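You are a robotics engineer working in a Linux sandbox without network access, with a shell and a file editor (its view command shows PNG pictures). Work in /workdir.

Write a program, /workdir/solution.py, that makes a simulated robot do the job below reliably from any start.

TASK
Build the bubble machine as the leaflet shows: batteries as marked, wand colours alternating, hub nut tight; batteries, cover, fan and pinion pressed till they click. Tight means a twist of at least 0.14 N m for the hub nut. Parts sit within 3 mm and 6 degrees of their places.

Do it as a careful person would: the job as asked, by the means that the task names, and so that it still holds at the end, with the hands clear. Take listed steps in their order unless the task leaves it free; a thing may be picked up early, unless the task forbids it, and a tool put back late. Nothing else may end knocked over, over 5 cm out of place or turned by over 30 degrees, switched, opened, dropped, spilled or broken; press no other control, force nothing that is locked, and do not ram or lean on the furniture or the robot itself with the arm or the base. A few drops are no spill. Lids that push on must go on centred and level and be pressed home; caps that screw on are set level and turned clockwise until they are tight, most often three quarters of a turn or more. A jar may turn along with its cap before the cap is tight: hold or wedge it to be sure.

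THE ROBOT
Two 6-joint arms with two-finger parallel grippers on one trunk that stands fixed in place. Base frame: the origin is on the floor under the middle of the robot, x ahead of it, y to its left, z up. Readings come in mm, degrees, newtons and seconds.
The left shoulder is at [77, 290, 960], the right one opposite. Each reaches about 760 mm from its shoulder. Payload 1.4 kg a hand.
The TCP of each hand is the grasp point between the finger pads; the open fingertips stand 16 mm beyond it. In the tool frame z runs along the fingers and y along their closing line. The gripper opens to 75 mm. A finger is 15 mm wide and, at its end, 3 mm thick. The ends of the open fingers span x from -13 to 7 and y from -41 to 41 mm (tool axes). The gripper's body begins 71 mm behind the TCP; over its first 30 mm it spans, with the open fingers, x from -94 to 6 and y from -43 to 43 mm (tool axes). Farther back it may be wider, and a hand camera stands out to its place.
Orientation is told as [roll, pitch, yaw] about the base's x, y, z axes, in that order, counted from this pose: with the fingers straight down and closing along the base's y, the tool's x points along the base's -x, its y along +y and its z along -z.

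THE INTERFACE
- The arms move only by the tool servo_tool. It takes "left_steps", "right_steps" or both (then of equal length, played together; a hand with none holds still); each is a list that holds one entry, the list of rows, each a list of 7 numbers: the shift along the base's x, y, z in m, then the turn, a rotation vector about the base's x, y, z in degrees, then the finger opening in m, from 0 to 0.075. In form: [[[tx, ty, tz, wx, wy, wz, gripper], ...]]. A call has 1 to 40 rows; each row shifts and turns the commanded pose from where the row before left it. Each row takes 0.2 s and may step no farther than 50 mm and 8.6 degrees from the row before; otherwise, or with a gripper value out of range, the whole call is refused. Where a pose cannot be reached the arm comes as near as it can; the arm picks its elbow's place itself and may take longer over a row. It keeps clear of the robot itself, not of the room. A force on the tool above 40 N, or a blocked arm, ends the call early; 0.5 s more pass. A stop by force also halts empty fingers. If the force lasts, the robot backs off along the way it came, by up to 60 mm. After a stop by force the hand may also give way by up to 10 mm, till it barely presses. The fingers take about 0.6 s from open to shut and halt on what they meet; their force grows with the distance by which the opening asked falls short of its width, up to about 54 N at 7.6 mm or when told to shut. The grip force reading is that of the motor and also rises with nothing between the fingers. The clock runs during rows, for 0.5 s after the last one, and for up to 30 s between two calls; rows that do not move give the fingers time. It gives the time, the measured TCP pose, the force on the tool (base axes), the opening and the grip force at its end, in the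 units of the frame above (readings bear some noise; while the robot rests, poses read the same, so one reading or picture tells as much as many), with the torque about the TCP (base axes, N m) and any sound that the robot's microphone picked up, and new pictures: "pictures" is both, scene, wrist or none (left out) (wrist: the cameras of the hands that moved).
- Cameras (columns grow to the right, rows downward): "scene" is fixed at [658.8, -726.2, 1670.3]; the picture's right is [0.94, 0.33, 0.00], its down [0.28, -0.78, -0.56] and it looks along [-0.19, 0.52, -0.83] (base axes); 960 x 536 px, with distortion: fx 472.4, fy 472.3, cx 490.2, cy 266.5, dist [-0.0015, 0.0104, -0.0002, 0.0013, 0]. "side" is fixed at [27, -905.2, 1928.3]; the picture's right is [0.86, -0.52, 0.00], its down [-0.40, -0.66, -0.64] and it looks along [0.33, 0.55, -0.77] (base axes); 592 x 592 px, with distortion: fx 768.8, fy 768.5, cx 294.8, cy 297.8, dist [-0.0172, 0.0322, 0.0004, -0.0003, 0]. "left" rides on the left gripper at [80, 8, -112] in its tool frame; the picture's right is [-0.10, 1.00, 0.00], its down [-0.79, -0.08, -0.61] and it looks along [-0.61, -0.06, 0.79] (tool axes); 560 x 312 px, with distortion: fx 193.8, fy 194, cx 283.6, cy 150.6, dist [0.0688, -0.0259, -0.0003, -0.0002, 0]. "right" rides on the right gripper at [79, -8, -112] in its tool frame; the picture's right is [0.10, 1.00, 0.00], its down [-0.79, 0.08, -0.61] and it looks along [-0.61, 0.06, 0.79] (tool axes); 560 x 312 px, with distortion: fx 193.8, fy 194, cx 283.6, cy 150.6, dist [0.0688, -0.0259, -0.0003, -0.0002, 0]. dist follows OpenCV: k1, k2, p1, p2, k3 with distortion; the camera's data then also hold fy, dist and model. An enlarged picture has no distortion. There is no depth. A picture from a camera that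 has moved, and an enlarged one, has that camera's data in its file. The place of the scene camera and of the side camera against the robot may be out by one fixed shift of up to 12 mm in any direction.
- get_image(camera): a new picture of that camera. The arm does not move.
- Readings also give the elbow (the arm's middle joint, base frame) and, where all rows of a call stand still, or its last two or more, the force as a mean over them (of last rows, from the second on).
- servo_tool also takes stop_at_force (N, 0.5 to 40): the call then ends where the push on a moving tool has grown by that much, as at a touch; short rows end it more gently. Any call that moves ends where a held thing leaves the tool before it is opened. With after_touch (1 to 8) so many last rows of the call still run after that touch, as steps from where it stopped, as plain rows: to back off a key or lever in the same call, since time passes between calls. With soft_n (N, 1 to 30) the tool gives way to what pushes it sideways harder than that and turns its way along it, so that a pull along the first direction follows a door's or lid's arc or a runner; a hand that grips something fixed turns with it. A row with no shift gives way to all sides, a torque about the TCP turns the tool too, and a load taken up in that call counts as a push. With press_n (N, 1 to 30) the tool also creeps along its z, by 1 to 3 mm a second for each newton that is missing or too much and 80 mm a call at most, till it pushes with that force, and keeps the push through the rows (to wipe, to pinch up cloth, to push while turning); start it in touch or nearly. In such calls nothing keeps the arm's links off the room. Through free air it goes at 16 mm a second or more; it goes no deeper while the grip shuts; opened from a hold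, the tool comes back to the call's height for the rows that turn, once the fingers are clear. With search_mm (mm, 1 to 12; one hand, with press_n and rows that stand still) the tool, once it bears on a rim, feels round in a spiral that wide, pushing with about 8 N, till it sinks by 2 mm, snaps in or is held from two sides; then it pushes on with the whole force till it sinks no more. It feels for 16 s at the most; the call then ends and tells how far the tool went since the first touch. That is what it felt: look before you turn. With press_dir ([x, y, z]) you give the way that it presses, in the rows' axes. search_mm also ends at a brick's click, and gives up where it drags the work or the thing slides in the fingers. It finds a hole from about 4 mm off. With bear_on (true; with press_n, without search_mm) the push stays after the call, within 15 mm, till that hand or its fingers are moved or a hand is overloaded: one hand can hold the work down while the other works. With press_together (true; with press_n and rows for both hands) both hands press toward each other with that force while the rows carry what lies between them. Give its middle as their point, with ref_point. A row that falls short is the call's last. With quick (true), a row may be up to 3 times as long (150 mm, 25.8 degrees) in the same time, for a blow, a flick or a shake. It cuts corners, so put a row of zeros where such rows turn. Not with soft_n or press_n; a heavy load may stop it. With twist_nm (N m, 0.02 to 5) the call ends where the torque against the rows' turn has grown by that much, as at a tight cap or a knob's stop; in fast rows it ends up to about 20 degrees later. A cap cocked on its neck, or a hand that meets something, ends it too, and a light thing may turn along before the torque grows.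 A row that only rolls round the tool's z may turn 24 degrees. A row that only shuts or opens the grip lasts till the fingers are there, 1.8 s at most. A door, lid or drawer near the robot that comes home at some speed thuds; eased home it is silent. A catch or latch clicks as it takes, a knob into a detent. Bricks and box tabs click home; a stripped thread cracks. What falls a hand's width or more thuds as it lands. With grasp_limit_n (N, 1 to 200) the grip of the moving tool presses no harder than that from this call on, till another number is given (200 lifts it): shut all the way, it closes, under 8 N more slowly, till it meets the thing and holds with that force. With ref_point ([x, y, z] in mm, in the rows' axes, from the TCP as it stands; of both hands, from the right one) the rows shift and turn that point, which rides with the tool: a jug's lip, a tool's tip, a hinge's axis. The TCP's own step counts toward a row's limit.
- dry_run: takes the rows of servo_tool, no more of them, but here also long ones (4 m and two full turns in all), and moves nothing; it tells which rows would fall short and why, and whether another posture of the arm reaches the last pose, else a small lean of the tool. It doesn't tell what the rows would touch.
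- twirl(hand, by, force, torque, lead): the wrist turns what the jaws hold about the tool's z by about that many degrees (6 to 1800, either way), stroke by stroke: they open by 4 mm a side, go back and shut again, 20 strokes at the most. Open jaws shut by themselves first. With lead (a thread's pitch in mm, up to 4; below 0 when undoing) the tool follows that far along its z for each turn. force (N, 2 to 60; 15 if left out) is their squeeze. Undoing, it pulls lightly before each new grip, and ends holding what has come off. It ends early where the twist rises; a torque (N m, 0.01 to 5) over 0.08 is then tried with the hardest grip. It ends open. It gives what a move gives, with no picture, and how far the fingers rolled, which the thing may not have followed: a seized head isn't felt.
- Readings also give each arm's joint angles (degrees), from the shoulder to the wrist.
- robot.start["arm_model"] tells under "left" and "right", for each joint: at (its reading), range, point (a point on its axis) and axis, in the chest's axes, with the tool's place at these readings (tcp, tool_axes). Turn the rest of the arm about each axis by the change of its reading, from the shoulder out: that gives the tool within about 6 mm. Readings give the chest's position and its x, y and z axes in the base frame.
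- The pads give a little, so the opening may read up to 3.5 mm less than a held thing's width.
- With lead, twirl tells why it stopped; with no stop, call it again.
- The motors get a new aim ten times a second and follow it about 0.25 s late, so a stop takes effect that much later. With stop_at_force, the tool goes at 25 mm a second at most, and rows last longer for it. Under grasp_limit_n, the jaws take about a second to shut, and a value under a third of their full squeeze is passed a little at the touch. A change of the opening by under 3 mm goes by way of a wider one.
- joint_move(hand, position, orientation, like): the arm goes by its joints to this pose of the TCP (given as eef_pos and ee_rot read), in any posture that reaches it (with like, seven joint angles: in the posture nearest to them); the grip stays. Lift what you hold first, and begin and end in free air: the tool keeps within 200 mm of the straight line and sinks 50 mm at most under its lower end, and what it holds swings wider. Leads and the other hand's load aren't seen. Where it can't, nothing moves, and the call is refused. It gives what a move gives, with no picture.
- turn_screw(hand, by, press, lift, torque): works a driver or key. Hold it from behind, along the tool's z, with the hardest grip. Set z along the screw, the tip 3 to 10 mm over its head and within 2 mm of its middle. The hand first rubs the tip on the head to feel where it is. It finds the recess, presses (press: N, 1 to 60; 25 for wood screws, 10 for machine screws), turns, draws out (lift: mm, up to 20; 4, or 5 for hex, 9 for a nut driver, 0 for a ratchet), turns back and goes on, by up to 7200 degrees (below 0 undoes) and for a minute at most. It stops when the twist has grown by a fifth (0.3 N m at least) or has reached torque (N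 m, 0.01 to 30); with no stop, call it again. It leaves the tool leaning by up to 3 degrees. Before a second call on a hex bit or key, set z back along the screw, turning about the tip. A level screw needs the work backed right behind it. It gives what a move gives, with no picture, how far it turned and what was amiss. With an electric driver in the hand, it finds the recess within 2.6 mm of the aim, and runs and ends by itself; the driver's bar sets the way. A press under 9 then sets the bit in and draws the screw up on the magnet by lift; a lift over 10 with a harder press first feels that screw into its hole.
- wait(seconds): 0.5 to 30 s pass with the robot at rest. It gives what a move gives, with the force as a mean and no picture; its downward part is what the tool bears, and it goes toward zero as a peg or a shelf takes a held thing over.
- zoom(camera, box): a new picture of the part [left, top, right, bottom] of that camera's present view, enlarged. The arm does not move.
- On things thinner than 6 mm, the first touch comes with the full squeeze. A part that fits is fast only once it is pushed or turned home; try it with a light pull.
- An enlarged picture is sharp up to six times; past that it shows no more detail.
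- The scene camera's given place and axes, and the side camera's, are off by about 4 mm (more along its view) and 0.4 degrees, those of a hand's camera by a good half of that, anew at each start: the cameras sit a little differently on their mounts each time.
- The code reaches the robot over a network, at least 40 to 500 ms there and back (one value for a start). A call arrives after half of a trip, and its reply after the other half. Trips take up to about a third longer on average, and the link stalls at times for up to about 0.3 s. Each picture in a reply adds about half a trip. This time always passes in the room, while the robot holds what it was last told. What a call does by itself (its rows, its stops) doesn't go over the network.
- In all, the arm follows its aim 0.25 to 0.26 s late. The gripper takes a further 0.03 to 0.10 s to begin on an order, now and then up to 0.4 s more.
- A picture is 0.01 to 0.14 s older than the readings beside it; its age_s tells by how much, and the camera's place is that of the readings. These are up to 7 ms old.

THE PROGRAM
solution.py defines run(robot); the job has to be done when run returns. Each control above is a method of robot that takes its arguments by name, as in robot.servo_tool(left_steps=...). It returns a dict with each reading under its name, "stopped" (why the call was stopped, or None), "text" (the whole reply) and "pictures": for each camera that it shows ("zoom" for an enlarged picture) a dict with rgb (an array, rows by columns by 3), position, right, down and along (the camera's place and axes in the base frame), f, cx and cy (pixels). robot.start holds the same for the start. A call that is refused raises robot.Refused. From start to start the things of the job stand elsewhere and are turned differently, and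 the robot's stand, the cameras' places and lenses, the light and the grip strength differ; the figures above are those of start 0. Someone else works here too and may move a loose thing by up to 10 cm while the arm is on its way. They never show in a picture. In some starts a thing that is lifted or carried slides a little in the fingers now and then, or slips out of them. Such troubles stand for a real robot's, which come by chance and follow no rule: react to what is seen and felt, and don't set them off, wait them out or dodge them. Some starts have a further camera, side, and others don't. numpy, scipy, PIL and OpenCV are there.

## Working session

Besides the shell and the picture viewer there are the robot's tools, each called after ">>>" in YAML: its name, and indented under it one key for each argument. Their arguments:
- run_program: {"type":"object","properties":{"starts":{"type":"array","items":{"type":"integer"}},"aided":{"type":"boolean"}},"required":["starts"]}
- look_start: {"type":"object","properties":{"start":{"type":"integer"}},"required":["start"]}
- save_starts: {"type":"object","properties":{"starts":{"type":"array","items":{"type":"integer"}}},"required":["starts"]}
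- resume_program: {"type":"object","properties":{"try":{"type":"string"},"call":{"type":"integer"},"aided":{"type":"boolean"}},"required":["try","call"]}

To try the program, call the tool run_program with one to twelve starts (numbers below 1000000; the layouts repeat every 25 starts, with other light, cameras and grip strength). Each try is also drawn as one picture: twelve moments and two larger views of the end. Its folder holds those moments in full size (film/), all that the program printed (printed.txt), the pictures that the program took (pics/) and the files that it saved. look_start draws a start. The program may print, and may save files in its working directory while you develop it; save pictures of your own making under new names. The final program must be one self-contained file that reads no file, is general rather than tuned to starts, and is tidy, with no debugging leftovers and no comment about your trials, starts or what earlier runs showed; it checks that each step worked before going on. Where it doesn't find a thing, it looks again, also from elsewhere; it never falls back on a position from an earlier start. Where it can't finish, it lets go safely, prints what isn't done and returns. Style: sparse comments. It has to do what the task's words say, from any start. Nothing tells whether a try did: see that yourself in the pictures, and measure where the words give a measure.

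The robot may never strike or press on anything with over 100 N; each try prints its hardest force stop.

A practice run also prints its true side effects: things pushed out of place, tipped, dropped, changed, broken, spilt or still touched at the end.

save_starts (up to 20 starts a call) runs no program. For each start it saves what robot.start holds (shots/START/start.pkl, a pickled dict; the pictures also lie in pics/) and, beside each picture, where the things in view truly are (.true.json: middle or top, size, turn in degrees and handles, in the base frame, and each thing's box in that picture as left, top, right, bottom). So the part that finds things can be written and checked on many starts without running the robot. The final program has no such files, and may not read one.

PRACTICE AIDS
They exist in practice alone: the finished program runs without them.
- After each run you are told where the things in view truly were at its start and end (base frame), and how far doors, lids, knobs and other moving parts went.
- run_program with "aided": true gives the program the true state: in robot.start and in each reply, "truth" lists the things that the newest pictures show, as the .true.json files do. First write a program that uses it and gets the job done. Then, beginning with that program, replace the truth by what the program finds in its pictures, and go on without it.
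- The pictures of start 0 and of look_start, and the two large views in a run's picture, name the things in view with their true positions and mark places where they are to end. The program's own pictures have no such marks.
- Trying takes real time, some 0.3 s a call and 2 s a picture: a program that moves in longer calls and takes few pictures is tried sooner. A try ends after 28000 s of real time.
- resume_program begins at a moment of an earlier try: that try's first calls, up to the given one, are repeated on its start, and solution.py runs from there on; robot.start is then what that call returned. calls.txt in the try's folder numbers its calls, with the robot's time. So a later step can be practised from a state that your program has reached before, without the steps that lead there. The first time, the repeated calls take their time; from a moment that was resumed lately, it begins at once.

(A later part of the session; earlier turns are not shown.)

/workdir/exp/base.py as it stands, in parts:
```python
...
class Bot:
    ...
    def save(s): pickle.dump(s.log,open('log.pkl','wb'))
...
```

View /workdir/tmp/m130.png

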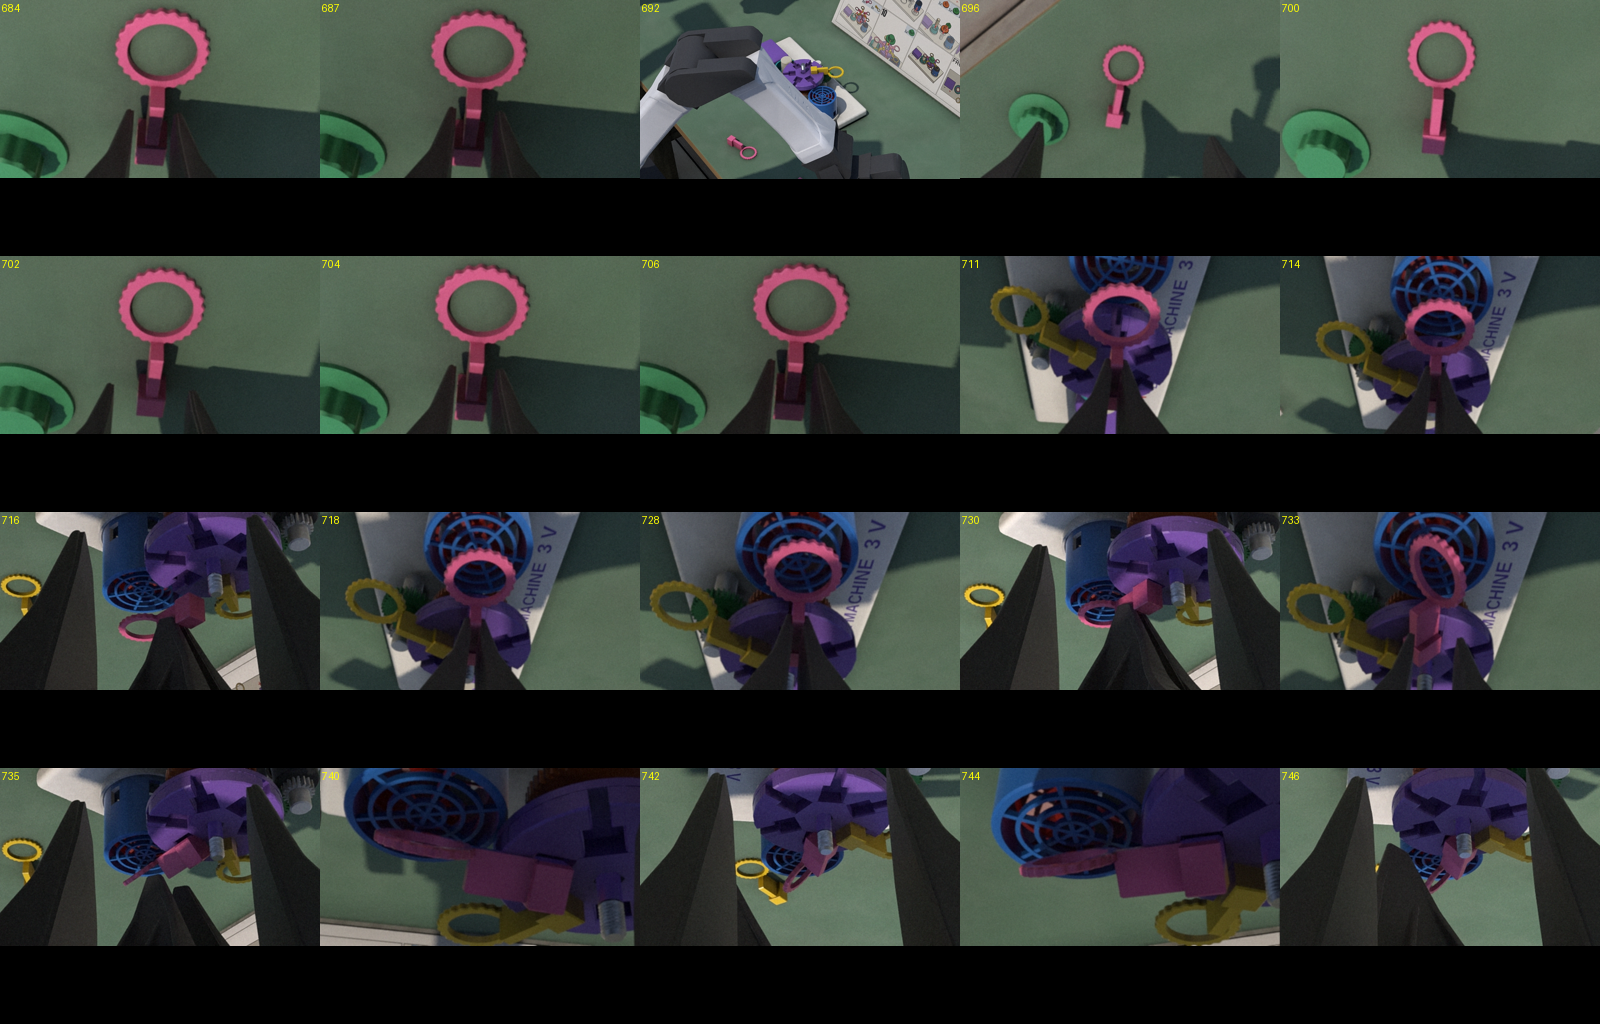

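```bash
cd /workdir && python - <<'E'
from PIL import Image, ImageDraw
fs=[f'runs/036_start130/pics/{k}_zoom.png' for k in (728,730,733,735)]
W,H=800,450
im=Image.new('RGB',(2*W,2*H))
for i,f in enumerate(fs):
    p=Image.open(f).convert('RGB');p=p.resize((W,int(W*p.size[1]/p.size[0])));p=p.point(lambda v:min(255,int(255*(v/255)**0.65)));im.paste(p,(i%2*W,i//2*H));ImageDraw.Draw(im).text((i%2*W+2,i//2*H+2),f[14:],fill=(255,255,0))
im.save('tmp/x.png')
E
sed -n 329,343p solution.py; sed -n 356,480p solution.py; sed -n 1362,1392p solution.py; sed -n 1433,1491p solution.py; sed -n 1529,1554p solution.py; sed -n 1605,1635p solution.py; sed -n 1680,1753p solution.py
```

```text
def wand_shapes():
    shapes = [Shape(0.8).box((-6, -6, 1), (6, 6, 16)).box((6, -2.5, 1), (26.4, 2.5, 15)).solid(15, 1, 3.5, 41, 0, 12)
              .circle(12, 1, 41).circle(12, 3.5, 41) for _ in range(2)]
    return shapes[0].circle(15.3, 3.5, 41), shapes[1]


def hub_shape():
    s = Shape().tube(38.5, 0, 10)
    half = [(37.8, 3.2), (27.6, 3.2), (27.6, 6.7), (14.5, 6.7)]
    for k in range(6):
        s.line(*carry(rz(60 * k), [(x, y, 10) for x, y in half] + [(x, -y, 10) for x, y in half[::-1]]))
        s.line(*carry(rz(60 * k), [(4.4, -2.55, 10), (4.4, 2.55, 10)]))
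    return s


def grips(width, heights, x=0.0, across=0.0, leans=(-35, 60), room=5.0, cost=0.0, firm=True, short=0.0):
    """Tool poses on an upright part, with the fingertips down to these heights; the first is the best."""
    found = []
    leans = [*range(leans[0], 45, 5), *np.arange(45, leans[1] + 1, 2.5)]
    for height, yaw, lean in itertools.product(heights, (across, across + 180), leans):
        T = tool(carry(shift(x) @ rz(yaw), (-short, 0, 0)), yaw, lean) @ shift(*-PAD)
        T = shift(z=height - carry(T, TIP)[:, 2].min()) @ T
        found.append(Grip(T, width, room, cost + 0.25 * abs(height - heights[0]), firm))
    return found


def tip_grips(width, height, short=4.0, across=0.0):
    """Grips for a part that lies far off; they only serve to bring it nearer."""
    return grips(width, [height], across=across, leans=(40, 65), cost=4, firm=False, short=short)


def end_grips(r, low, high):
    """The same for a round part that lies crosswise, by the near edges of its ends."""
    return grips(high - low, [max(r - 7, 2.5)], (low + high) / 2, 90, (45, 70), cost=4, firm=False, short=r - 1)


def spares(grip, point):
    """Whether the pads shut past a point of the part."""
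    x, _, z = carry(inv(grip.tool), point)
    return z > 17 or not finger_section(z)[0] - 2 < x < 8.5


def lying(r, middle=0.0):
    """The pose of a round part on its side."""
    return shift(-middle, 0, r) @ ry(90)


class Kind:
    """A sort of part. It looks the same after a turn of period degrees about its z (0: after any turn).

    Shapes are the outline from afar and from near; entry is how far above its seat it can first touch;
    side is the radius and the z on which it lies when toppled; crown is what tells its top from a like bottom;
    touches are points at which a fingertip can hook it (on a round part, x leads away from the robot).
    """

    def __init__(self, name, shapes, colours, holds=(), entry=0.0, period=0, rest=np.eye(4), side=None, clicks=False,
                 teeth=0, touches=(), crown=None):
        self.shape, self.detail = shapes if isinstance(shapes, tuple) else (shapes, shapes)
        self.name, self.colours, self.entry, self.period = name, colours, entry, period
        self.rests, self.clicks, self.teeth, self.touches, self.crown = [rest], clicks, teeth, touches, crown
        self.grips = [grip._replace(tool=inv(rest) @ grip.tool) for grip in holds]
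        self.phases = np.arange(-2, 2) * 90 / teeth if teeth else range(-24, 25, 6) if period == 60 else [0]
        self.turns = rz(np.arange(0, 360, period or 10))
        self.points = self.shape.edges(np.array([300.0, 200.0, 100.0]))[0][::3]
        self.middle = (self.points.min(0) + self.points.max(0)) / 2
        self.radius = norm(self.points - self.middle, axis=1).max()
        if side:
            r, middle = side
            length = self.points[norm(self.points[:, :2], axis=1) > r / 2, 2].max()
            holds = grips(2 * r, [r - 5], cost=1, firm=False) + end_grips(r, -middle, length - middle)
            self.rests.append(lying(r, middle))
            self.grips += [grip._replace(tool=inv(self.rests[1]) @ grip.tool) for grip in holds]

    def shun(self, failed):
        """Makes a grip that has missed, and those like it, a worse choice."""
        for k, grip in enumerate(self.grips):
            if grip.width == failed.width and norm(gap(grip.tool, failed.tool)) < 14:
                self.grips[k] = grip._replace(cost=grip.cost + 2)

    def nearest(self, T, other):
        """Of the poses that look like T, the one turned most like other."""
        M = inv(T) @ other
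        angle = np.degrees(np.arctan2(M[1, 0] - M[0, 1], M[0, 0] + M[1, 1]))
        return T @ rz(angle - wrap(angle, self.period) if self.period else angle)

    def yaws(self, rest, step):
        """The headings in which a part that rests so looks different."""
        return np.arange(0, 360 if abs(rest[2, 2]) < 0.99 else max(self.period, 1), step)


FINGERS = finger_shape()
WAND_GRIPS = ([grip for grip in grips(5, (6.5, 8.5), 17) if spares(grip, (6, 0, 16))] + grips(12, (7.5, 9), cost=0.5)
              + grips(32.4, (7.5, 9), 10.2, 90, cost=1.5) + tip_grips(12, 8, 3))
SHAFT_GRIPS = grips(4, (27.5,), cost=2, firm=False)
WAND_TOUCHES = [(41, 0, 1), (4, 0, 16)]
BASE = Kind("base", base_shape(), ["plain"], period=360, rest=shift(z=DECK))
BATTERY = Kind("battery", Shape(0.8).tube(7.1, -24.2, 24.2).circle(7.1, 9.6).tube(2.3, 24.7, 25.8),
               ["navy", "copper", "orange"], grips(14, (2.5, 3.5)) + end_grips(7, -24.5, 25), 15, rest=lying(7),
               clicks=True)
COVER = Kind("cover", Shape().box((-32.35, -26.6, -1.4), (32.35, 26.6, 22.3), 1.9), ["purple"],
             grips(54, [9]) + grips(65, [9], across=90, cost=0.5) + tip_grips(54, 14, 27) + tip_grips(65, 14, 22, 90),
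             16, 180, clicks=True)
GEAR_MOTOR = Kind("gear motor", motor_shape(14, 36), ["plain"], grips(28, (11.5, 14, 17)) + SHAFT_GRIPS, 9,
                  side=(14, 12))
FAN_MOTOR = Kind("fan motor", motor_shape(12, 34), ["plain"], grips(24, (11.5, 14, 17)) + SHAFT_GRIPS, 9, side=(12, 12))
PINION = Kind("pinion", gear_shapes(18, 6.5, 16, 0), ["plain"], grips(13, (8, 10)) + tip_grips(13, 10), 10, clicks=True,
              teeth=18, side=(9.8, 3))
FAN = Kind("fan", Shape().tube(22, 0.3, 12, bore=20.1).solid(20, 0, 10).circle(5, 14), ["red"],
           grips(44, (3, 5)) + tip_grips(44, 6), 8, clicks=True, touches=[(0, 0, 14), (-10, 0, 12)])
CUP = Kind("wick holder", Shape().tube(24, 1.3, 30, bore=21.3).solid(22, 0, 3).tube(13.65, 3, 14.8, bore=11.55),
           ["teal"], grips(48, (14, 20)) + tip_grips(48, 22), 6, side=(24, 15), crown=Shape().circle(21.3, 30))
DUCT = Kind("fan duct", duct_shapes(), ["blue"], grips(53, (30, 38)) + tip_grips(53, 40), 38, side=(26.5, 25),
            crown=grille(Shape(), (11.1, 12.9, 17.1, 18.9)))
LARGE_GEAR = Kind("large gear", gear_shapes(52, 11, 26, 4.3), ["orange", "copper"],
                  grips(22, (11, 15)) + tip_grips(22, 18), 58, teeth=52, touches=[(19, 0, 23)])
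SMALL_GEAR = Kind("small gear", gear_shapes(34, 8, 18, 3.15), ["green"], grips(16, (8.5, 11)) + tip_grips(16, 11), 20,
                  teeth=34, touches=[(16, 0, 15)])
WICK = Kind("foam wick", Shape(0.8).tube(11, 1.5, 44.5).solid(9.5, 0, 46).circle(9.5, 46), ["plain"],
            grips(22, (31, 35)) + tip_grips(22, 36), 11, side=(11, 28))
HUB = Kind("wand hub", hub_shape(), ["purple"], grips(29, [6], across=90, leans=(20, 55), room=4), 32, 60,
           touches=[(0, 0, 10), (21, 0, 10)])
PINK = Kind("pink wand", wand_shapes(), ["pink"], WAND_GRIPS, 7, 360, touches=WAND_TOUCHES)
YELLOW = Kind("yellow wand", wand_shapes(), ["yellow"], WAND_GRIPS, 7, 360, touches=WAND_TOUCHES)
NUT = Kind("hub nut", Shape().tube(25, 0, 2.4).solid(14.4, 2, 17).circle(13.5, 18.5), ["green"],
           grips(30, (6.5, 8.5)) + tip_grips(30, 11), 3, touches=[(22, 0, 16)])

# The leaflet's order: each part, what it goes on and its pose on that.
STEPS = [*[(BATTERY, BASE, shift(x, 128.3, 8.9) @ rz(-90) @ ry(90)) for x in (13, -13)],
         (COVER, BASE, shift(0, 128, 0.4) @ rz(90)),
         (GEAR_MOTOR, BASE, shift(49.45, 25.2)), (FAN_MOTOR, BASE, shift(0, -62)),
         (PINION, GEAR_MOTOR, shift(z=26)), (FAN, FAN_MOTOR, shift(z=26)), (CUP, BASE, shift(0, 62)),
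         (DUCT, BASE, shift(0, -62)), (LARGE_GEAR, BASE, shift(z=26)), (SMALL_GEAR, BASE, shift(43, 0, 26)),
         (WICK, CUP, shift(z=3.8)), (HUB, BASE, shift(z=52) @ rz(90)),
         *[((PINK, YELLOW)[k % 2], HUB, rz(60 * k) @ shift(21, 0, 2.8)) for k in (5, 4, 0, 3, 1, 2)],
         (NUT, BASE, shift(z=79.9))]
THREAD_LENGTH = 7.5
TIGHT = 0.14  # N m


# ---------------------------------------------------------------- pictures
class Bench:
    """Keeps track of what stands where, and brings the arms from place to place."""

    def __init__(self, robot):
        self.robot = robot
        self.arms = []
        self.arms += [Arm(robot, hand, self.arms) for hand in HANDS]
        self.cameras = {name: View(picture) for name, picture in robot.start["pictures"].items() if name not in HANDS}
        self.registered = set()
        self.fitted, self.loose, self.ghosts = [], [], []

    @property
    def things(self):
        return self.fitted + self.loose

    @property
    def carried(self):
        return [arm.held() for arm in self.arms if arm.load]

    @property
    def wheel(self):
        """The hub and its wands, which turn freely on the post."""
        return [each for each in self.fitted if each.kind in (HUB, PINK, YELLOW)]

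    def other(self, arm):
        return self.arms[arm is self.arms[0]]

    def nearer_arm(self, point):
        return min(self.arms, key=lambda arm: norm(point - SHOULDER[arm.hand]))

    def apart(self, arm, path):
    def locate(self, arm, views, things, doubt):
        """Measures where a hand is among these things and puts its views right; doubt is how many mm it may be off."""
        things = things or self.fitted
        blockers = [each.body for each in self.carried + self.wheel if each not in things]
        scale = views[0].f[0] / np.mean([norm(thing.middle - pos(views[0].T)) for thing in things])
        best = None
        for doubt, heights in ((doubt, [0]), (9, [-10, 0, 10])):
            fit = Fit(views, [thing.body for thing in things], shift(*pos(arm.pose())),
                      np.repeat((doubt, doubt / 5), 3), blockers)
            if doubt > 1:
                fit.search(2.5 * doubt * scale, [np.r_[0, 0, z, 0, 0, 0] for z in heights], 1 + len(heights),
                           max(scale / 1.5, 1), (doubt / 3, 1.2, 0.8, 0.5, 0.35))
            else:
                fit.refine((1.0, 0.6, 0.35))
            if best is None or fit.score > max(0.3, 1.25 * best.score):
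                best = fit
            if best.score > 0.38:
                break
        if best.score > 0.25:
            arm.assume(inv(best.change()) @ arm.pose())
            for view in views:
                view.T = inv(best.change()) @ view.T
        return best

    def locate_over_machine(self, arm, views, doubt):
        """Measures a hand's place by the machine, and how far its wheel has turned."""
        wheel = self.wheel
        still = [each for each in self.fitted if each not in wheel]
        fit = self.locate(arm, views, still, doubt)
        if not wheel or fit.score < 0.25:
            return fit
        blockers = [each.body for each in self.carried + still]
        turned = Fit(views, [each.body for each in wheel], wheel[0].T, [0.7, 0.7, 0.3, 0, 0, 15], blockers)
        turned.best_of(spins(range(-30, 31, 6)), (2, 1, 0.5))
        if turned.score > 0.25:
            changes = [turned.change(np.r_[0, 0, 0, 0, 0, turned.d[5] + yaw]) for yaw in range(0, 360, 60)]
            faults = self.miscoloured(views[0], changes) + 0.35 * (np.arange(6) > 0)
            self.displace(wheel[0], changes[faults.argmin()])
        return max(fit, self.locate(arm, views, self.fitted, 1), key=lambda each: each.score)

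    def miscoloured(self, view, changes):
        """For each of these turns of the wheel, about how many wands would lie where a view shows another part."""
        shares, faults = colour_shares(view.rgb), np.zeros(len(changes))
        for wand, x in itertools.product(self.wheel[1:], (-3, 3, 18)):
            points = np.array([carry(change @ wand.T, (x, 0, 15)) for change in changes])
            pixels = view.project(points)
            seen = view.shows(pixels) & ~hidden(points, pos(view.T), self.carried)
            columns, rows = np.clip(pixels + 0.5, 0, view.size - 1).astype(int).T
            wrong = {"purple", "navy", "pink", "yellow"} - {*wand.kind.colours}
            faults += np.where(seen, sum(shares[name][rows, columns] for name in wrong), 0.2) / 3
        return faults

    def displace(self, thing, change):
        """Moves a part of the machine with all that stands on it."""
        thing.T = change @ thing.T
        for each in self.fitted:
            if each.parent is thing:
                self.displace(each, change)

    def calibrate(self, arm):
        """Learns an arm's flaws by looking at the base from several sides."""
        arm.forget()
        base = self.fitted[0]
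        radial = heading(base.middle - SHOULDER[arm.hand])
        side = np.sign(SHOULDER[arm.hand][1])
        good = 0
        for yaw, lean, distance in ((0, 10, 290), (35, 15, 240), (-30, 10, 240),
                                    (0, 30, 260), (15, 0, 260), (-15, 20, 250)):
            self.travel(arm, arm.facing(base.middle, radial + side * yaw, lean, distance + 40 * (good == 0)))
            view = arm.look()
            fit = Fit([view], [base.body], shift(*pos(arm.pose())), [20, 20, 15, 5, 5, 5])
            turns = itertools.product((-4, 0, 4), repeat=3) if good < 2 else [(0, 0, 0)]
            fit.search(45 if good < 2 else 15, [np.r_[0, 0, 0, w] for w in turns], 5, widths=(4, 3, 2, 1.3, 0.8, 0.5))
            if fit.score < 0.3:
                continue
            arm.assume(inv(fit.change()) @ arm.pose())
            view.T = inv(fit.change()) @ view.T
            fit = self.locate(arm, [view, arm.look(base.middle[None], 70)], [base], 5)
            if fit.score > 0.35:
                arm.learn(arm.pose(), 4 * inv(fit.information))
                good += 1
            if good == 4:
                break
        return good > 2

    def missing(self):
        """The kinds of which fewer have been found than the kit has."""
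        found = collections.Counter(thing.kind for thing in self.things if thing.score > SURE)
        return list(collections.Counter(step[0] for step in STEPS) - found)

    def credible(self, thing):
        """Whether a find lies outside the machine and is not one that close looks have twice shown to be false."""
        refuted = sum(each.kind is thing.kind and norm(each.middle - thing.middle) < 8
                      and each.T[:3, 2] @ thing.T[:3, 2] > 0.9
                      for each in self.ghosts)
        return refuted < 2 and clearance(carry(thing.T, thing.kind.points) + 6 * UP, self.fitted).min() > -5

    def review(self, view, toppled=False):
        """Forgets the things that a view shows to be gone, and adds those that were missing."""
        shares = colour_shares(view.rgb)
        for thing in list(self.loose):
            if in_view(view, thing, self.things) > 0.9 and view.scale(thing.middle) > 0.75:
                inside = silhouette(view, thing)
                filled = sum(shares[name][inside] for name in thing.kind.colours).mean()
                if filled < 0.15 and shares["table"][inside].mean() > 0.6:
                    self.loose.remove(thing)
        sure = [thing for thing in self.things if thing.score > SURE]
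        found = [thing for thing in spot(view, self.missing(), sure, toppled)
                 if thing.score > 0.16 and self.credible(thing)]
        wanted = collections.Counter(step[0] for step in STEPS) - collections.Counter(each.kind for each in self.fitted)
        doubtful = [each for each in self.loose if each not in sure]
        things = [each for each in self.loose if each in sure] + distinct(doubtful + found)
        self.loose = [each for kind, n in wanted.items()
                      for each in [thing for thing in things if thing.kind is kind][:n]]

    def scan(self, camera, toppled):
    def survey(self, toppled=False):
        """Looks for the base and for all parts that are missing, with the arms out of the way."""
        for parks in PARKS:
            for arm in self.arms:
                self.park(arm, parks)
            for camera in self.cameras:
                if camera not in self.registered and (not self.fitted or self.check_base() is not None):
                    self.register(camera)
            seen = self.fitted and self.check_base() is not None
            for camera in sorted(self.registered):
                self.scan(camera, toppled)
            if seen and not self.missing():
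                return

    def seek(self, kind, hint=None):
        """Looks for a part: where it was last, from above, on and behind the machine, then all over the table."""
        def lacking():
            return kind in self.missing()

        if hint is not None and lacking():
            self.peek(np.r_[hint[:2], TABLE + 10])
        if lacking():
            self.survey(True)
        spots = [] if hint is None else [(np.r_[hint[:2], TABLE + 35], self.nearer_arm(hint))]
        spots += zip(carry(self.fitted[0].T, [(0, 90, 15), (0, -30, 15)]), self.arms)
        spots += [(np.array([700, y, TABLE + 10]), self.arms[y < 0]) for y in (-80, 100, -260, 280)]
        doubtful = [thing for where in spots if lacking() for thing in self.hunt(kind, *where)]
        places = [*carry(self.fitted[0].T, [(-90, 30, 0), (0, -130, 0), (100, 30, 0), (0, 190, 0)]),
                  *itertools.product((350, 580), (-560, -320, 240, 480), [TABLE])]
        for place in places:
            if lacking():
                self.peek(np.array(place, float))
        if lacking() and doubtful:
            self.loose = [each for each in self.loose if each.score > SURE] + distinct(doubtful)[:1]


# ---------------------------------------------------------------- building

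# Steps down in mm with forces in N, tried in turn where a part sticks.
EFFORTS = ((2.5, 0), (4.5, 0), (2, 3), (1, 6), (0, 10), (0, 15), (0, 20), (0, 25))
# Where a part is set down, outward and to the left of its place; under a push the soft wrist slides it outward.
TOUCHDOWNS = ((-1.2, 0), (-2.6, 0), (-0.3, 0), (-1.8, 0), (-1.5, 1),
              (-1.5, -1), (-3.8, 0), (0.8, 0), (-1, 0.6), (-2, -0.6))
FINE = (1.0, 0.6, 0.35, 0.25)


class Builder(Bench):
    area = hint = None
    offered = clicked = False
    dragged = ()

    def prepare(self):
        self.survey()
        if not self.fitted:
            raise Setback("the base is not to be seen")
        base = self.fitted[0]
        for arm in self.arms[::-1]:
            for _ in range(3):
                self.travel(arm, arm.facing(base.middle, heading(base.middle - SHOULDER[arm.hand]), 10, 330))
                known = arm.find_fingers() and self.calibrate(arm)
                self.park(arm)
                if (self.check_base() or 0) < 6 and known:
                    break
            else:
                raise Setback(f"the {arm.hand} hand's camera does not find the base")
        self.area = cv2.convexHull(np.float32([thing.middle[:2] for thing in self.things]))[:, 0]
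        return True

    def around(self, thing, distance):
        return [each for each in self.things if norm(each.middle - thing.middle) < distance + each.kind.radius]

    def besides(self, thing):
        return [each for each in self.things if each is not thing]
```

View /workdir/tmp/x.png

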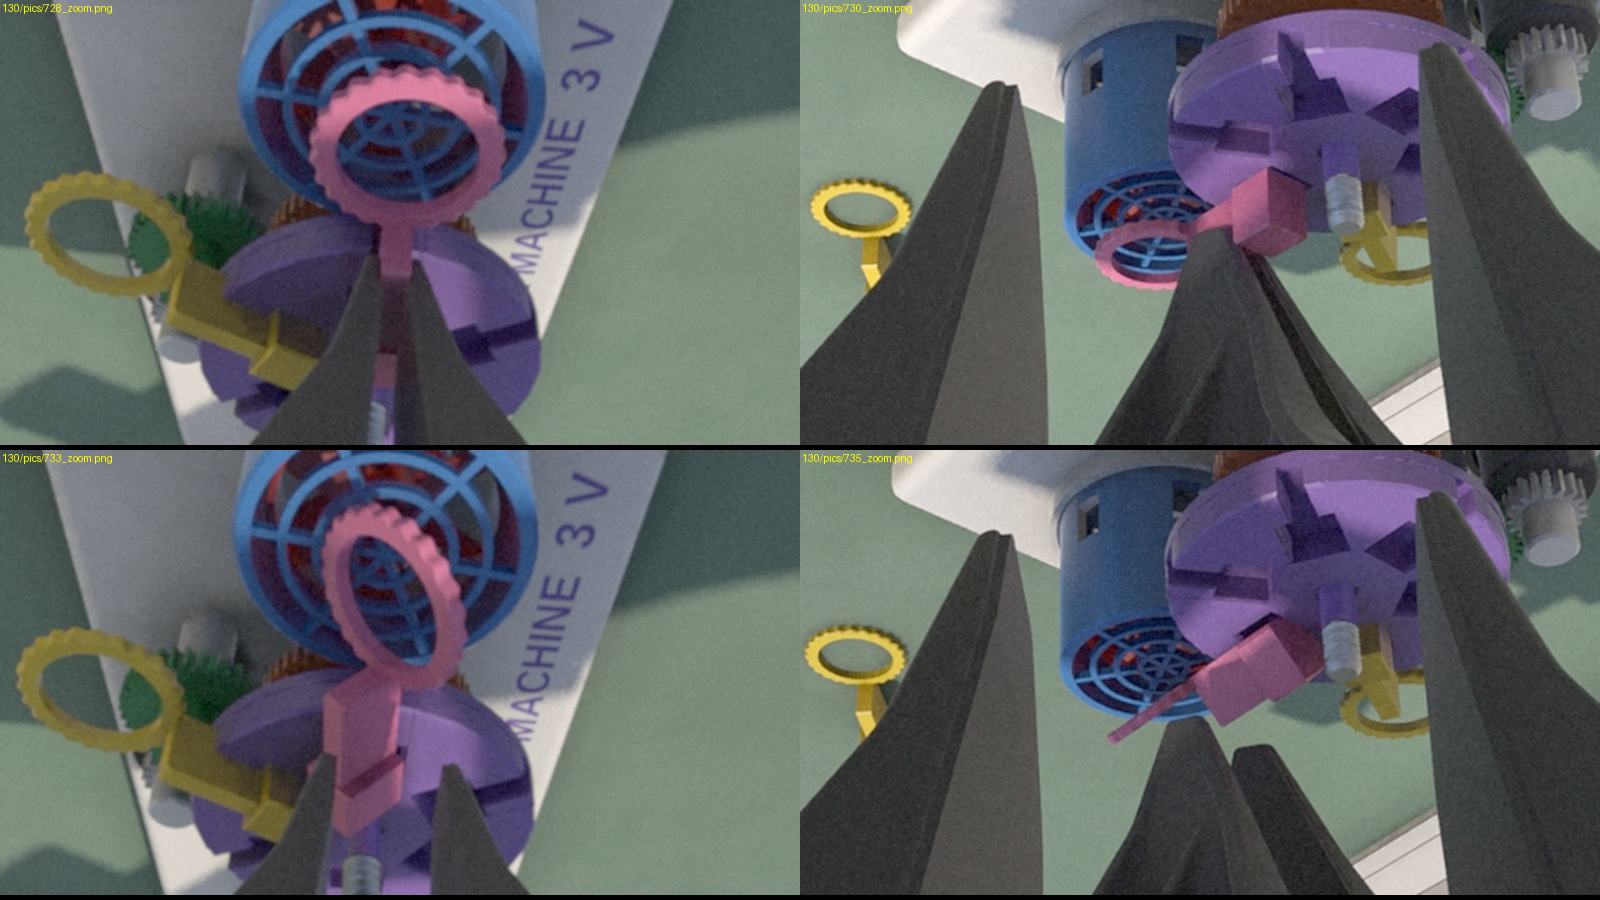

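```bash
cd /workdir && cat src/z_dev.py; ls exp* 2>/dev/null | head -40; sed -n 598,704p solution.py; sed -n 1184,1313p solution.py
```

```text
# ---- dev only
import pickle, time, traceback, sys, base64, zlib
np.set_printoptions(precision=2, suppress=True, linewidth=200)
DEV = dict(n=0, t=0.0, fits=[], calls=[], out=None, states={}, b=None)
SHAPE_NAMES = {id(FINGERS): ("fingers", 0)}
for _k in KINDS + [BASE]:
    SHAPE_NAMES[id(_k.detail)] = (_k.name, 1)
    SHAPE_NAMES[id(_k.shape)] = (_k.name, 0)


def log(tag, fit=None, *words):
    line = f"[{DEV['n']} {DEV['t']:.0f}s] {tag} " + " ".join(f"{w:.2f}" if isinstance(w, float) else str(w) for w in words)
    if fit is not None:
        line += f" #{len(DEV['fits'])} score {fit.score:.2f} n{fit.count} d{fit.d} sd{np.sqrt(np.diag(inv(fit.information)))}"
        DEV["fits"].append(dict(tag=tag, n=DEV["n"], views=[(v.id, v.T.copy(), cv2.imencode(".png", v.blind)[1]) for v in fit.views],
                                bodies=[(SHAPE_NAMES[id(s)], T) for s, T in fit.bodies],
                                blockers=[(SHAPE_NAMES[id(s)], T) for s, T in fit.blockers],
                                frame=fit.frame, prior=fit.prior, d=fit.d, score=fit.score))
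    if DEV["out"]:
        DEV["out"].write(line + "\n")
        DEV["out"].flush()


_view_init = View.__init__


def _view(self, picture):
    _view_init(self, picture)
    self.id = picture.get("id")


View.__init__ = _view


class Spy:
    def __init__(self, robot):
        self.robot, self.start, self.Refused = robot, robot.start, robot.Refused
        if "STATE" in globals():
            DEV["n"] = FIRST
            self.start = dict(self.wait(seconds=0.5))
            self.start["pictures"] = {c: self.get_image(camera=c)["pictures"][c] for c in [*HANDS, *pickle.loads(STATE)["cams"]]}

    def __getattr__(self, name):
        def call(**k):
            r = getattr(self.robot, name)(**k)
            DEV["n"] += 1
            DEV["t"] = r.get("t", DEV["t"])
            for c, p in (r.get("pictures") or {}).items():
                p["id"] = DEV["n"]
            DEV["calls"].append((DEV["n"], name, k, {a: b for a, b in r.items() if a != "pictures"}))
            odd = [l for l in r["text"].split("\n") if not l.startswith(("t:", "left_", "right_", "chest", "left joints", "right joints"))]
            if odd and name not in ("zoom", "get_image"):
                log("SAID", None, " | ".join(odd))
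            return r
        return call


def snapshot(b):
    pack = lambda t: t and (t.kind.name, t.T, t.score)
    return pickle.dumps(dict(
        fitted=[pack(t) for t in b.fitted], loose=[pack(t) for t in b.loose], cams={c: v.T for c, v in b.cameras.items()},
        rest={k: v for k, v in b.__dict__.items() if k in ("registered", "area")},
        arms=[{**{k: v for k, v in a.__dict__.items() if k not in ("robot", "both")}, "load": pack(a.load)} for a in b.arms]))


def checkpoint(b):
    DEV["states"][DEV["n"]] = snapshot(b)


def restore(b, data):
    s = pickle.loads(data)
    kinds = {k.name: k for k in KINDS + [BASE]}
    unpack = lambda t: t and Thing(kinds[t[0]], t[1], t[2])
    b.fitted, b.loose = [unpack(t) for t in s["fitted"]], [unpack(t) for t in s["loose"]]
    for c, T in s["cams"].items():
        b.cameras[c].T = T
    b.__dict__.update(s["rest"])
    for t in b.fitted[1:]:
        t.parent = next(f for f in b.fitted if f.kind is next(s[1] for s in STEPS if s[0] is t.kind))
    for a, d in zip(b.arms, s["arms"]):
        a.__dict__.update({**d, "load": unpack(d["load"])})


_run = globals().get("run")


def run(robot):
    DEV["out"] = open("log.txt", "w")
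    t0 = time.time()
    try:
        globals().get("experiment", _run)(Spy(robot))
    except Exception:
        print(traceback.format_exc()[-200:])
        log(traceback.format_exc())
    finally:
        print(f"calls {DEV['n']} sim {DEV['t']:.0f} wall {time.time() - t0:.0f} cpu {time.process_time():.0f}")
        pickle.dump({k: DEV[k] for k in ("fits", "calls", "states")}, open("log.pkl", "wb"))
base.py
e1.py
e10.py
e11.py
e12.py
e13.py
e14.py
e2.py
e3.py
e4.py
e5.py
e6.py
e7.py
e8.py
e9.py
class Fit:
    """Moves rigid bodies onto the edges in pictures; sigma tells how freely, in the axes of frame."""

    def __init__(self, views, bodies, frame, sigma, blockers=(), tensors=None):
        self.views, self.bodies, self.frame, self.blockers = views, bodies, frame, blockers
        self.tensors = tensors or [view.tensor() for view in views]
        self.prior = np.diag(1 / np.maximum(np.array(sigma, float), 1e-3) ** 2)
        self.d = np.zeros(6)
        self.information = self.prior
        self.score, self.count = 0.0, 0

    def change(self, d=None):
        return self.frame @ motion(self.d if d is None else d) @ inv(self.frame)

    def placed(self, d=None):
        change = self.change(d)
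        return [(shape, change @ T) for shape, T in self.bodies]

    def _slopes(self, view, points, pixels, normals):
        axes = self.frame[:3, :3].T
        pull = np.stack([((view.project(points + 0.05 * e) - pixels) * normals).sum(1) for e in np.eye(3)], 1) / 0.05
        lever = points - carry(self.frame, self.d[:3])
        return np.c_[pull @ axes.T, np.radians(np.cross(lever, pull) @ axes.T)]

    def _solve(self, slopes, offsets, weights):
        self.information = self.prior + slopes.T @ (slopes * weights[:, None])
        self.d = self.d + np.linalg.solve(self.information, slopes.T @ (offsets * weights) - self.prior @ self.d)

    def refine(self, widths=(2.0, 1.3, 0.8, 0.5, 0.35)):
        """Widths, in mm, narrow the band in which edges are looked for."""
        for width in widths:
            back = inv(self.change())
            outlines = [outline(view, self.placed(), self.blockers) for view in self.views]
            for _ in range(2):
                step, rows = self.change() @ back, []
                for view, tensor, (points, tangents) in zip(self.views, self.tensors, outlines):
                    if len(points) < 4:
                        continue
                    points = carry(step, points)
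                    pixels, normals = trace(view, points, tangents @ step[:3, :3].T)
                    scale = view.scale(points)
                    band = np.hypot(width * scale, 0.7)
                    offsets, clear = nearest_edges(tensor, pixels, normals, band)
                    match = clear * np.exp(-0.5 * (offsets / band) ** 2)
                    weights = match / (6 * (0.3 ** 2 + (0.15 * scale) ** 2))
                    rows.append(np.c_[self._slopes(view, points, pixels, normals), offsets, weights, match])
                if not rows:
                    self.score, self.count = 0.0, 0
                    return self
                rows = np.vstack(rows)
                self._solve(rows[:, :6], rows[:, 6], rows[:, 7])
                self.score, self.count = rows[:, 8].sum() / (len(rows) + 8), len(rows)
        return self

    def search(self, radius, starts=(np.zeros(6),), keep=3, cell=1.0, widths=(1.3, 0.8, 0.5, 0.35)):
        """Slides each start over radius pixels of the first view, on cells of that many pixels."""
        view = self.views[0]
        traces = []
        for d in starts:
            points, tangents = outline(view, self.placed(d), self.blockers, spacing=2.5 * cell, clip=False)
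            pixels, normals = trace(view, points, tangents)
            near = ((pixels > -0.3 * radius) & (pixels < view.size + 0.3 * radius)).all(1)
            thin = np.flatnonzero(near)[::1 + near.sum() // 350]
            if len(thin) > 8:
                traces.append((np.array(d, float), points[thin], pixels[thin], normals[thin]))
        if not traces:
            return self
        reach = int(radius / cell) + 1
        everywhere = np.vstack([t[2] for t in traces])
        corner = everywhere.min(0) - (reach + 2) * cell
        size = ((everywhere.max(0) - corner) / cell).astype(int) + reach + 4
        tensor = cv2.GaussianBlur(self.tensors[0] * (view.blind == 0)[..., None], (0, 0), 0.5 * cell)
        tensor = cv2.warpAffine(tensor, np.c_[np.eye(2) * cell, corner], tuple(int(n) for n in size),
                                flags=cv2.INTER_LINEAR | cv2.WARP_INVERSE_MAP)
        maps = [response(tensor, float(np.cos(a)), float(np.sin(a)))[0] for a in np.arange(12) * np.pi / 12]
        peaks = []
        for d, points, pixels, normals in traces:
            total = np.zeros((2 * reach + 1,) * 2, np.float32)
            bins = np.round(heading(normals) / 15).astype(int) % 12
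            for k, (u, v) in zip(bins, np.round((pixels - corner) / cell).astype(int)):
                total += maps[k][v - reach:v + reach + 1, u - reach:u + reach + 1]
            for _ in range(keep):
                _, top, _, at = cv2.minMaxLoc(total)
                peaks.append((top / len(bins), d, points, pixels + (np.array(at) - reach) * cell, normals))
                cv2.circle(total, at, 3, 0, -1)
        starts = []
        for _, self.d, points, goal, normals in sorted(peaks, key=lambda peak: -peak[0])[:keep]:
            home = carry(inv(self.change()), points)
            for _ in range(3):
                points = carry(self.change(), home)
                pixels = view.project(points)
                self._solve(self._slopes(view, points, pixels, normals), ((goal - pixels) * normals).sum(1),
                            np.full(len(points), 4 / (cell ** 2 * len(points))))
            starts.append(self.d)
        return self.best_of(starts, widths)

    def best_of(self, starts, widths):
        results = []
        for self.d in starts:
            self.refine(widths)
            unlikely = 0.002 * self.d @ self.prior @ self.d
            results.append((self.score - unlikely, self.score, self.count, self.d, self.information))
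        _, self.score, self.count, self.d, self.information = max(results, key=lambda result: result[0])
        return self


def spins(yaws):
class Station:
    """A pose of a part, with the cost of each way in which each arm can hold it there and lift it clear."""

    def __init__(self, kind, T, arms, things, seat=False, holds=None):
        self.T, self.things, self.seat, self.grips = T, things, seat, holds or kind.grips
        self.tools = T @ kind.turns[:, None] @ np.array([grip.tool for grip in self.grips])
        self.points = carry(T, kind.points[::1 + len(kind.points) // 50])
        rise = 15 + seat * kind.entry
        steep = (self.tools[..., 2, 2] < -0.45) & (abs(self.tools[..., 2, 1]) < 0.36)
        steep &= np.array([grip.firm or not seat for grip in self.grips])
        tools = self.tools[steep]
        lean = np.degrees(np.arcsin(-tools[:, 2, 0]))
        self.costs = {}
        self.checked = np.zeros(steep.shape, bool)
        for arm in arms:
            q = arm.solve(tools)
            spare = np.minimum(arm.spare(tools), arm.spare(shift(z=rise) @ tools))
            cost = ((lean - 10) / 22) ** 2 + (q[:, 5] / 80) ** 2 + 25 * tools[:, 2, 1] ** 2 + 10 / np.maximum(spare, 1)
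            cost += ((60 if seat else 35) / np.maximum(q[:, 2] - KINK, 12)) ** 2 + 8 * (q[:, 2] < STRETCHED)
            cost += seat * (q[:, 4] / 30) ** 2
            self.costs[arm] = np.full(steep.shape, np.inf)
            self.costs[arm][steep] = np.where(spare > 2.5, cost, np.inf)

    def check(self, arm, index, least=0.7):
        """Makes sure that a grip's cheapest turn leaves the hand and its view clear; tells whether that was known."""
        known = True
        while True:
            turn = self.costs[arm][:, index].argmin()
            if self.checked[turn, index] or np.isinf(self.costs[arm][turn, index]):
                return known
            grip = self.grips[index]
            points = carry(self.tools[turn, index], hand_points(grip.width + (3.5 if self.seat else 2 * grip.room)))
            margins = (clearance(points, self.things) / HAND_MARGIN).min()
            cost = np.inf if margins < least else 2 * max(2.6 - margins, 0) ** 2
            if margins >= least:
                eye = pos(self.tools[turn, index] @ arm.mount) + 10 * UP
                cost += 10 * max(hidden(self.points, eye, self.things).mean() - 0.1 - 0.15 * self.seat, 0)
            for costs in self.costs.values():
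                costs[turn, index] += cost
            self.checked[turn, index], known = True, False

    def tool(self, arm, index):
        return self.tools[self.costs[arm][:, index].argmin(), index]


class Move(collections.namedtuple("Move", "arm grip take give station cost")):
    @property
    def stretched(self):
        return self.arm.solve(self.take)[2] < STRETCHED


def route(kind, stations, arms):
    """The cheapest chain of moves from the first station to the last; empty if there is none."""
    own = np.array([grip.cost for grip in kind.grips]) + 5
    while True:
        best = np.array([[station.costs[arm].min(0) for arm in arms] for station in stations])
        total, came = np.r_[0.0, np.full(len(stations) - 1, np.inf)], {}
        for _ in range(4):
            leaving = total[:, None, None] + best
            arriving = (leaving.min(0) + own + best).reshape(len(stations), -1)
            for b in np.flatnonzero(arriving.min(1) < total):
                side, index = divmod(arriving[b].argmin(), len(own))
                total[b], came[b] = arriving[b].min(), (leaving[:, side, index].argmin(), arms[side], index)
        moves, known, b = [], True, len(stations) - 1
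        while b in came:
            a, arm, index = came[b]
            known &= stations[a].check(arm, index) & stations[b].check(arm, index)
            moves.insert(0, Move(arm, kind.grips[index], stations[a].tool(arm, index), stations[b].tool(arm, index),
                                 stations[b], total[b]))
            b = a
        if known:
            return moves


def free_places(area, things, radius):
    """Roomy places on the table: some that both arms reach and some near each."""
    low, high = area.min(0), area.max(0)
    grid = np.array([(x, y, TABLE + 8) for x in np.arange(low[0], high[0], 12) for y in np.arange(low[1], high[1], 12)
                     if cv2.pointPolygonTest(area, (float(x), float(y)), False) >= 0])
    room = np.min([thing.kind.shape.distance(carry(inv(thing.T), grid)) for thing in things], 0) - radius
    reach = [norm((grid - SHOULDER[hand])[:, :2], axis=1) for hand in HANDS]
    places = []
    for distance in (np.maximum(*reach), np.maximum(*reach), *reach):
        merit = np.minimum(room, 35) - abs(distance - 430) / 5 - 1e3 * (room < 8)
        for place in places:
            merit -= 1e3 * (norm(grid[:, :2] - place, axis=1) < 50)
        if merit.max() > -500:
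            places.append(grid[merit.argmax(), :2])
    return places


def resting_poses(thing, things, area):
    """Poses in which a thing could be set down on the table: upright or, if it has toppled, on its side."""
    kind = thing.kind
    return [shift(*place, TABLE) @ rz(yaw) @ shift(*-carry(rest, kind.middle)[:2]) @ rest
            for place in free_places(area, things, kind.radius) for rest in kind.rests
            if rest is kind.rests[0] or thing.T[2, 2] < 0.5 for yaw in kind.yaws(rest, 30)]


def plan(thing, seat, arms, things, area):
    """How to bring a thing to its seat: in one move, or by way of the table, where it is gripped anew."""
    kind = thing.kind
    ends = [Station(kind, thing.T, arms, things), Station(kind, seat, arms, things, True)]
    moves = route(kind, ends, arms)
    if moves and moves[-1].cost < 16:
        return moves
    stops = [Station(kind, T, arms, things) for T in resting_poses(thing, things, area)]
    return route(kind, [ends[0], *stops, ends[1]], arms)


def plan_fetch(thing, arms, things, area):
    """The best single move that brings a thing to a free place near the robot, if there is any."""
    here = Station(thing.kind, thing.T, arms, things)
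    routes = [route(thing.kind, [here, Station(thing.kind, T, arms, things)], arms)
              for T in resting_poses(thing, things, area)]
    return sorted(sum(routes, []), key=lambda move: move.cost)[:1]


def best_pose(arm, poses, things, seat=False):
    """Of these poses for the held part and their look-alikes, the one that suits the arm best."""
    grip = Grip(inv(arm.load.T), arm.width + 1, 2, 0, True)
    stations = [Station(arm.load.kind, T, [arm], things, seat, [grip]) for T in poses]
    for station in stations:
        station.check(arm, 0, -1.2)
    best = min(stations, key=lambda station: station.costs[arm].min(), default=None)
    if best is None or np.isinf(best.costs[arm].min()):
        raise Setback("it sits badly in the fingers")
    return best.tool(arm, 0) @ arm.load.T
```

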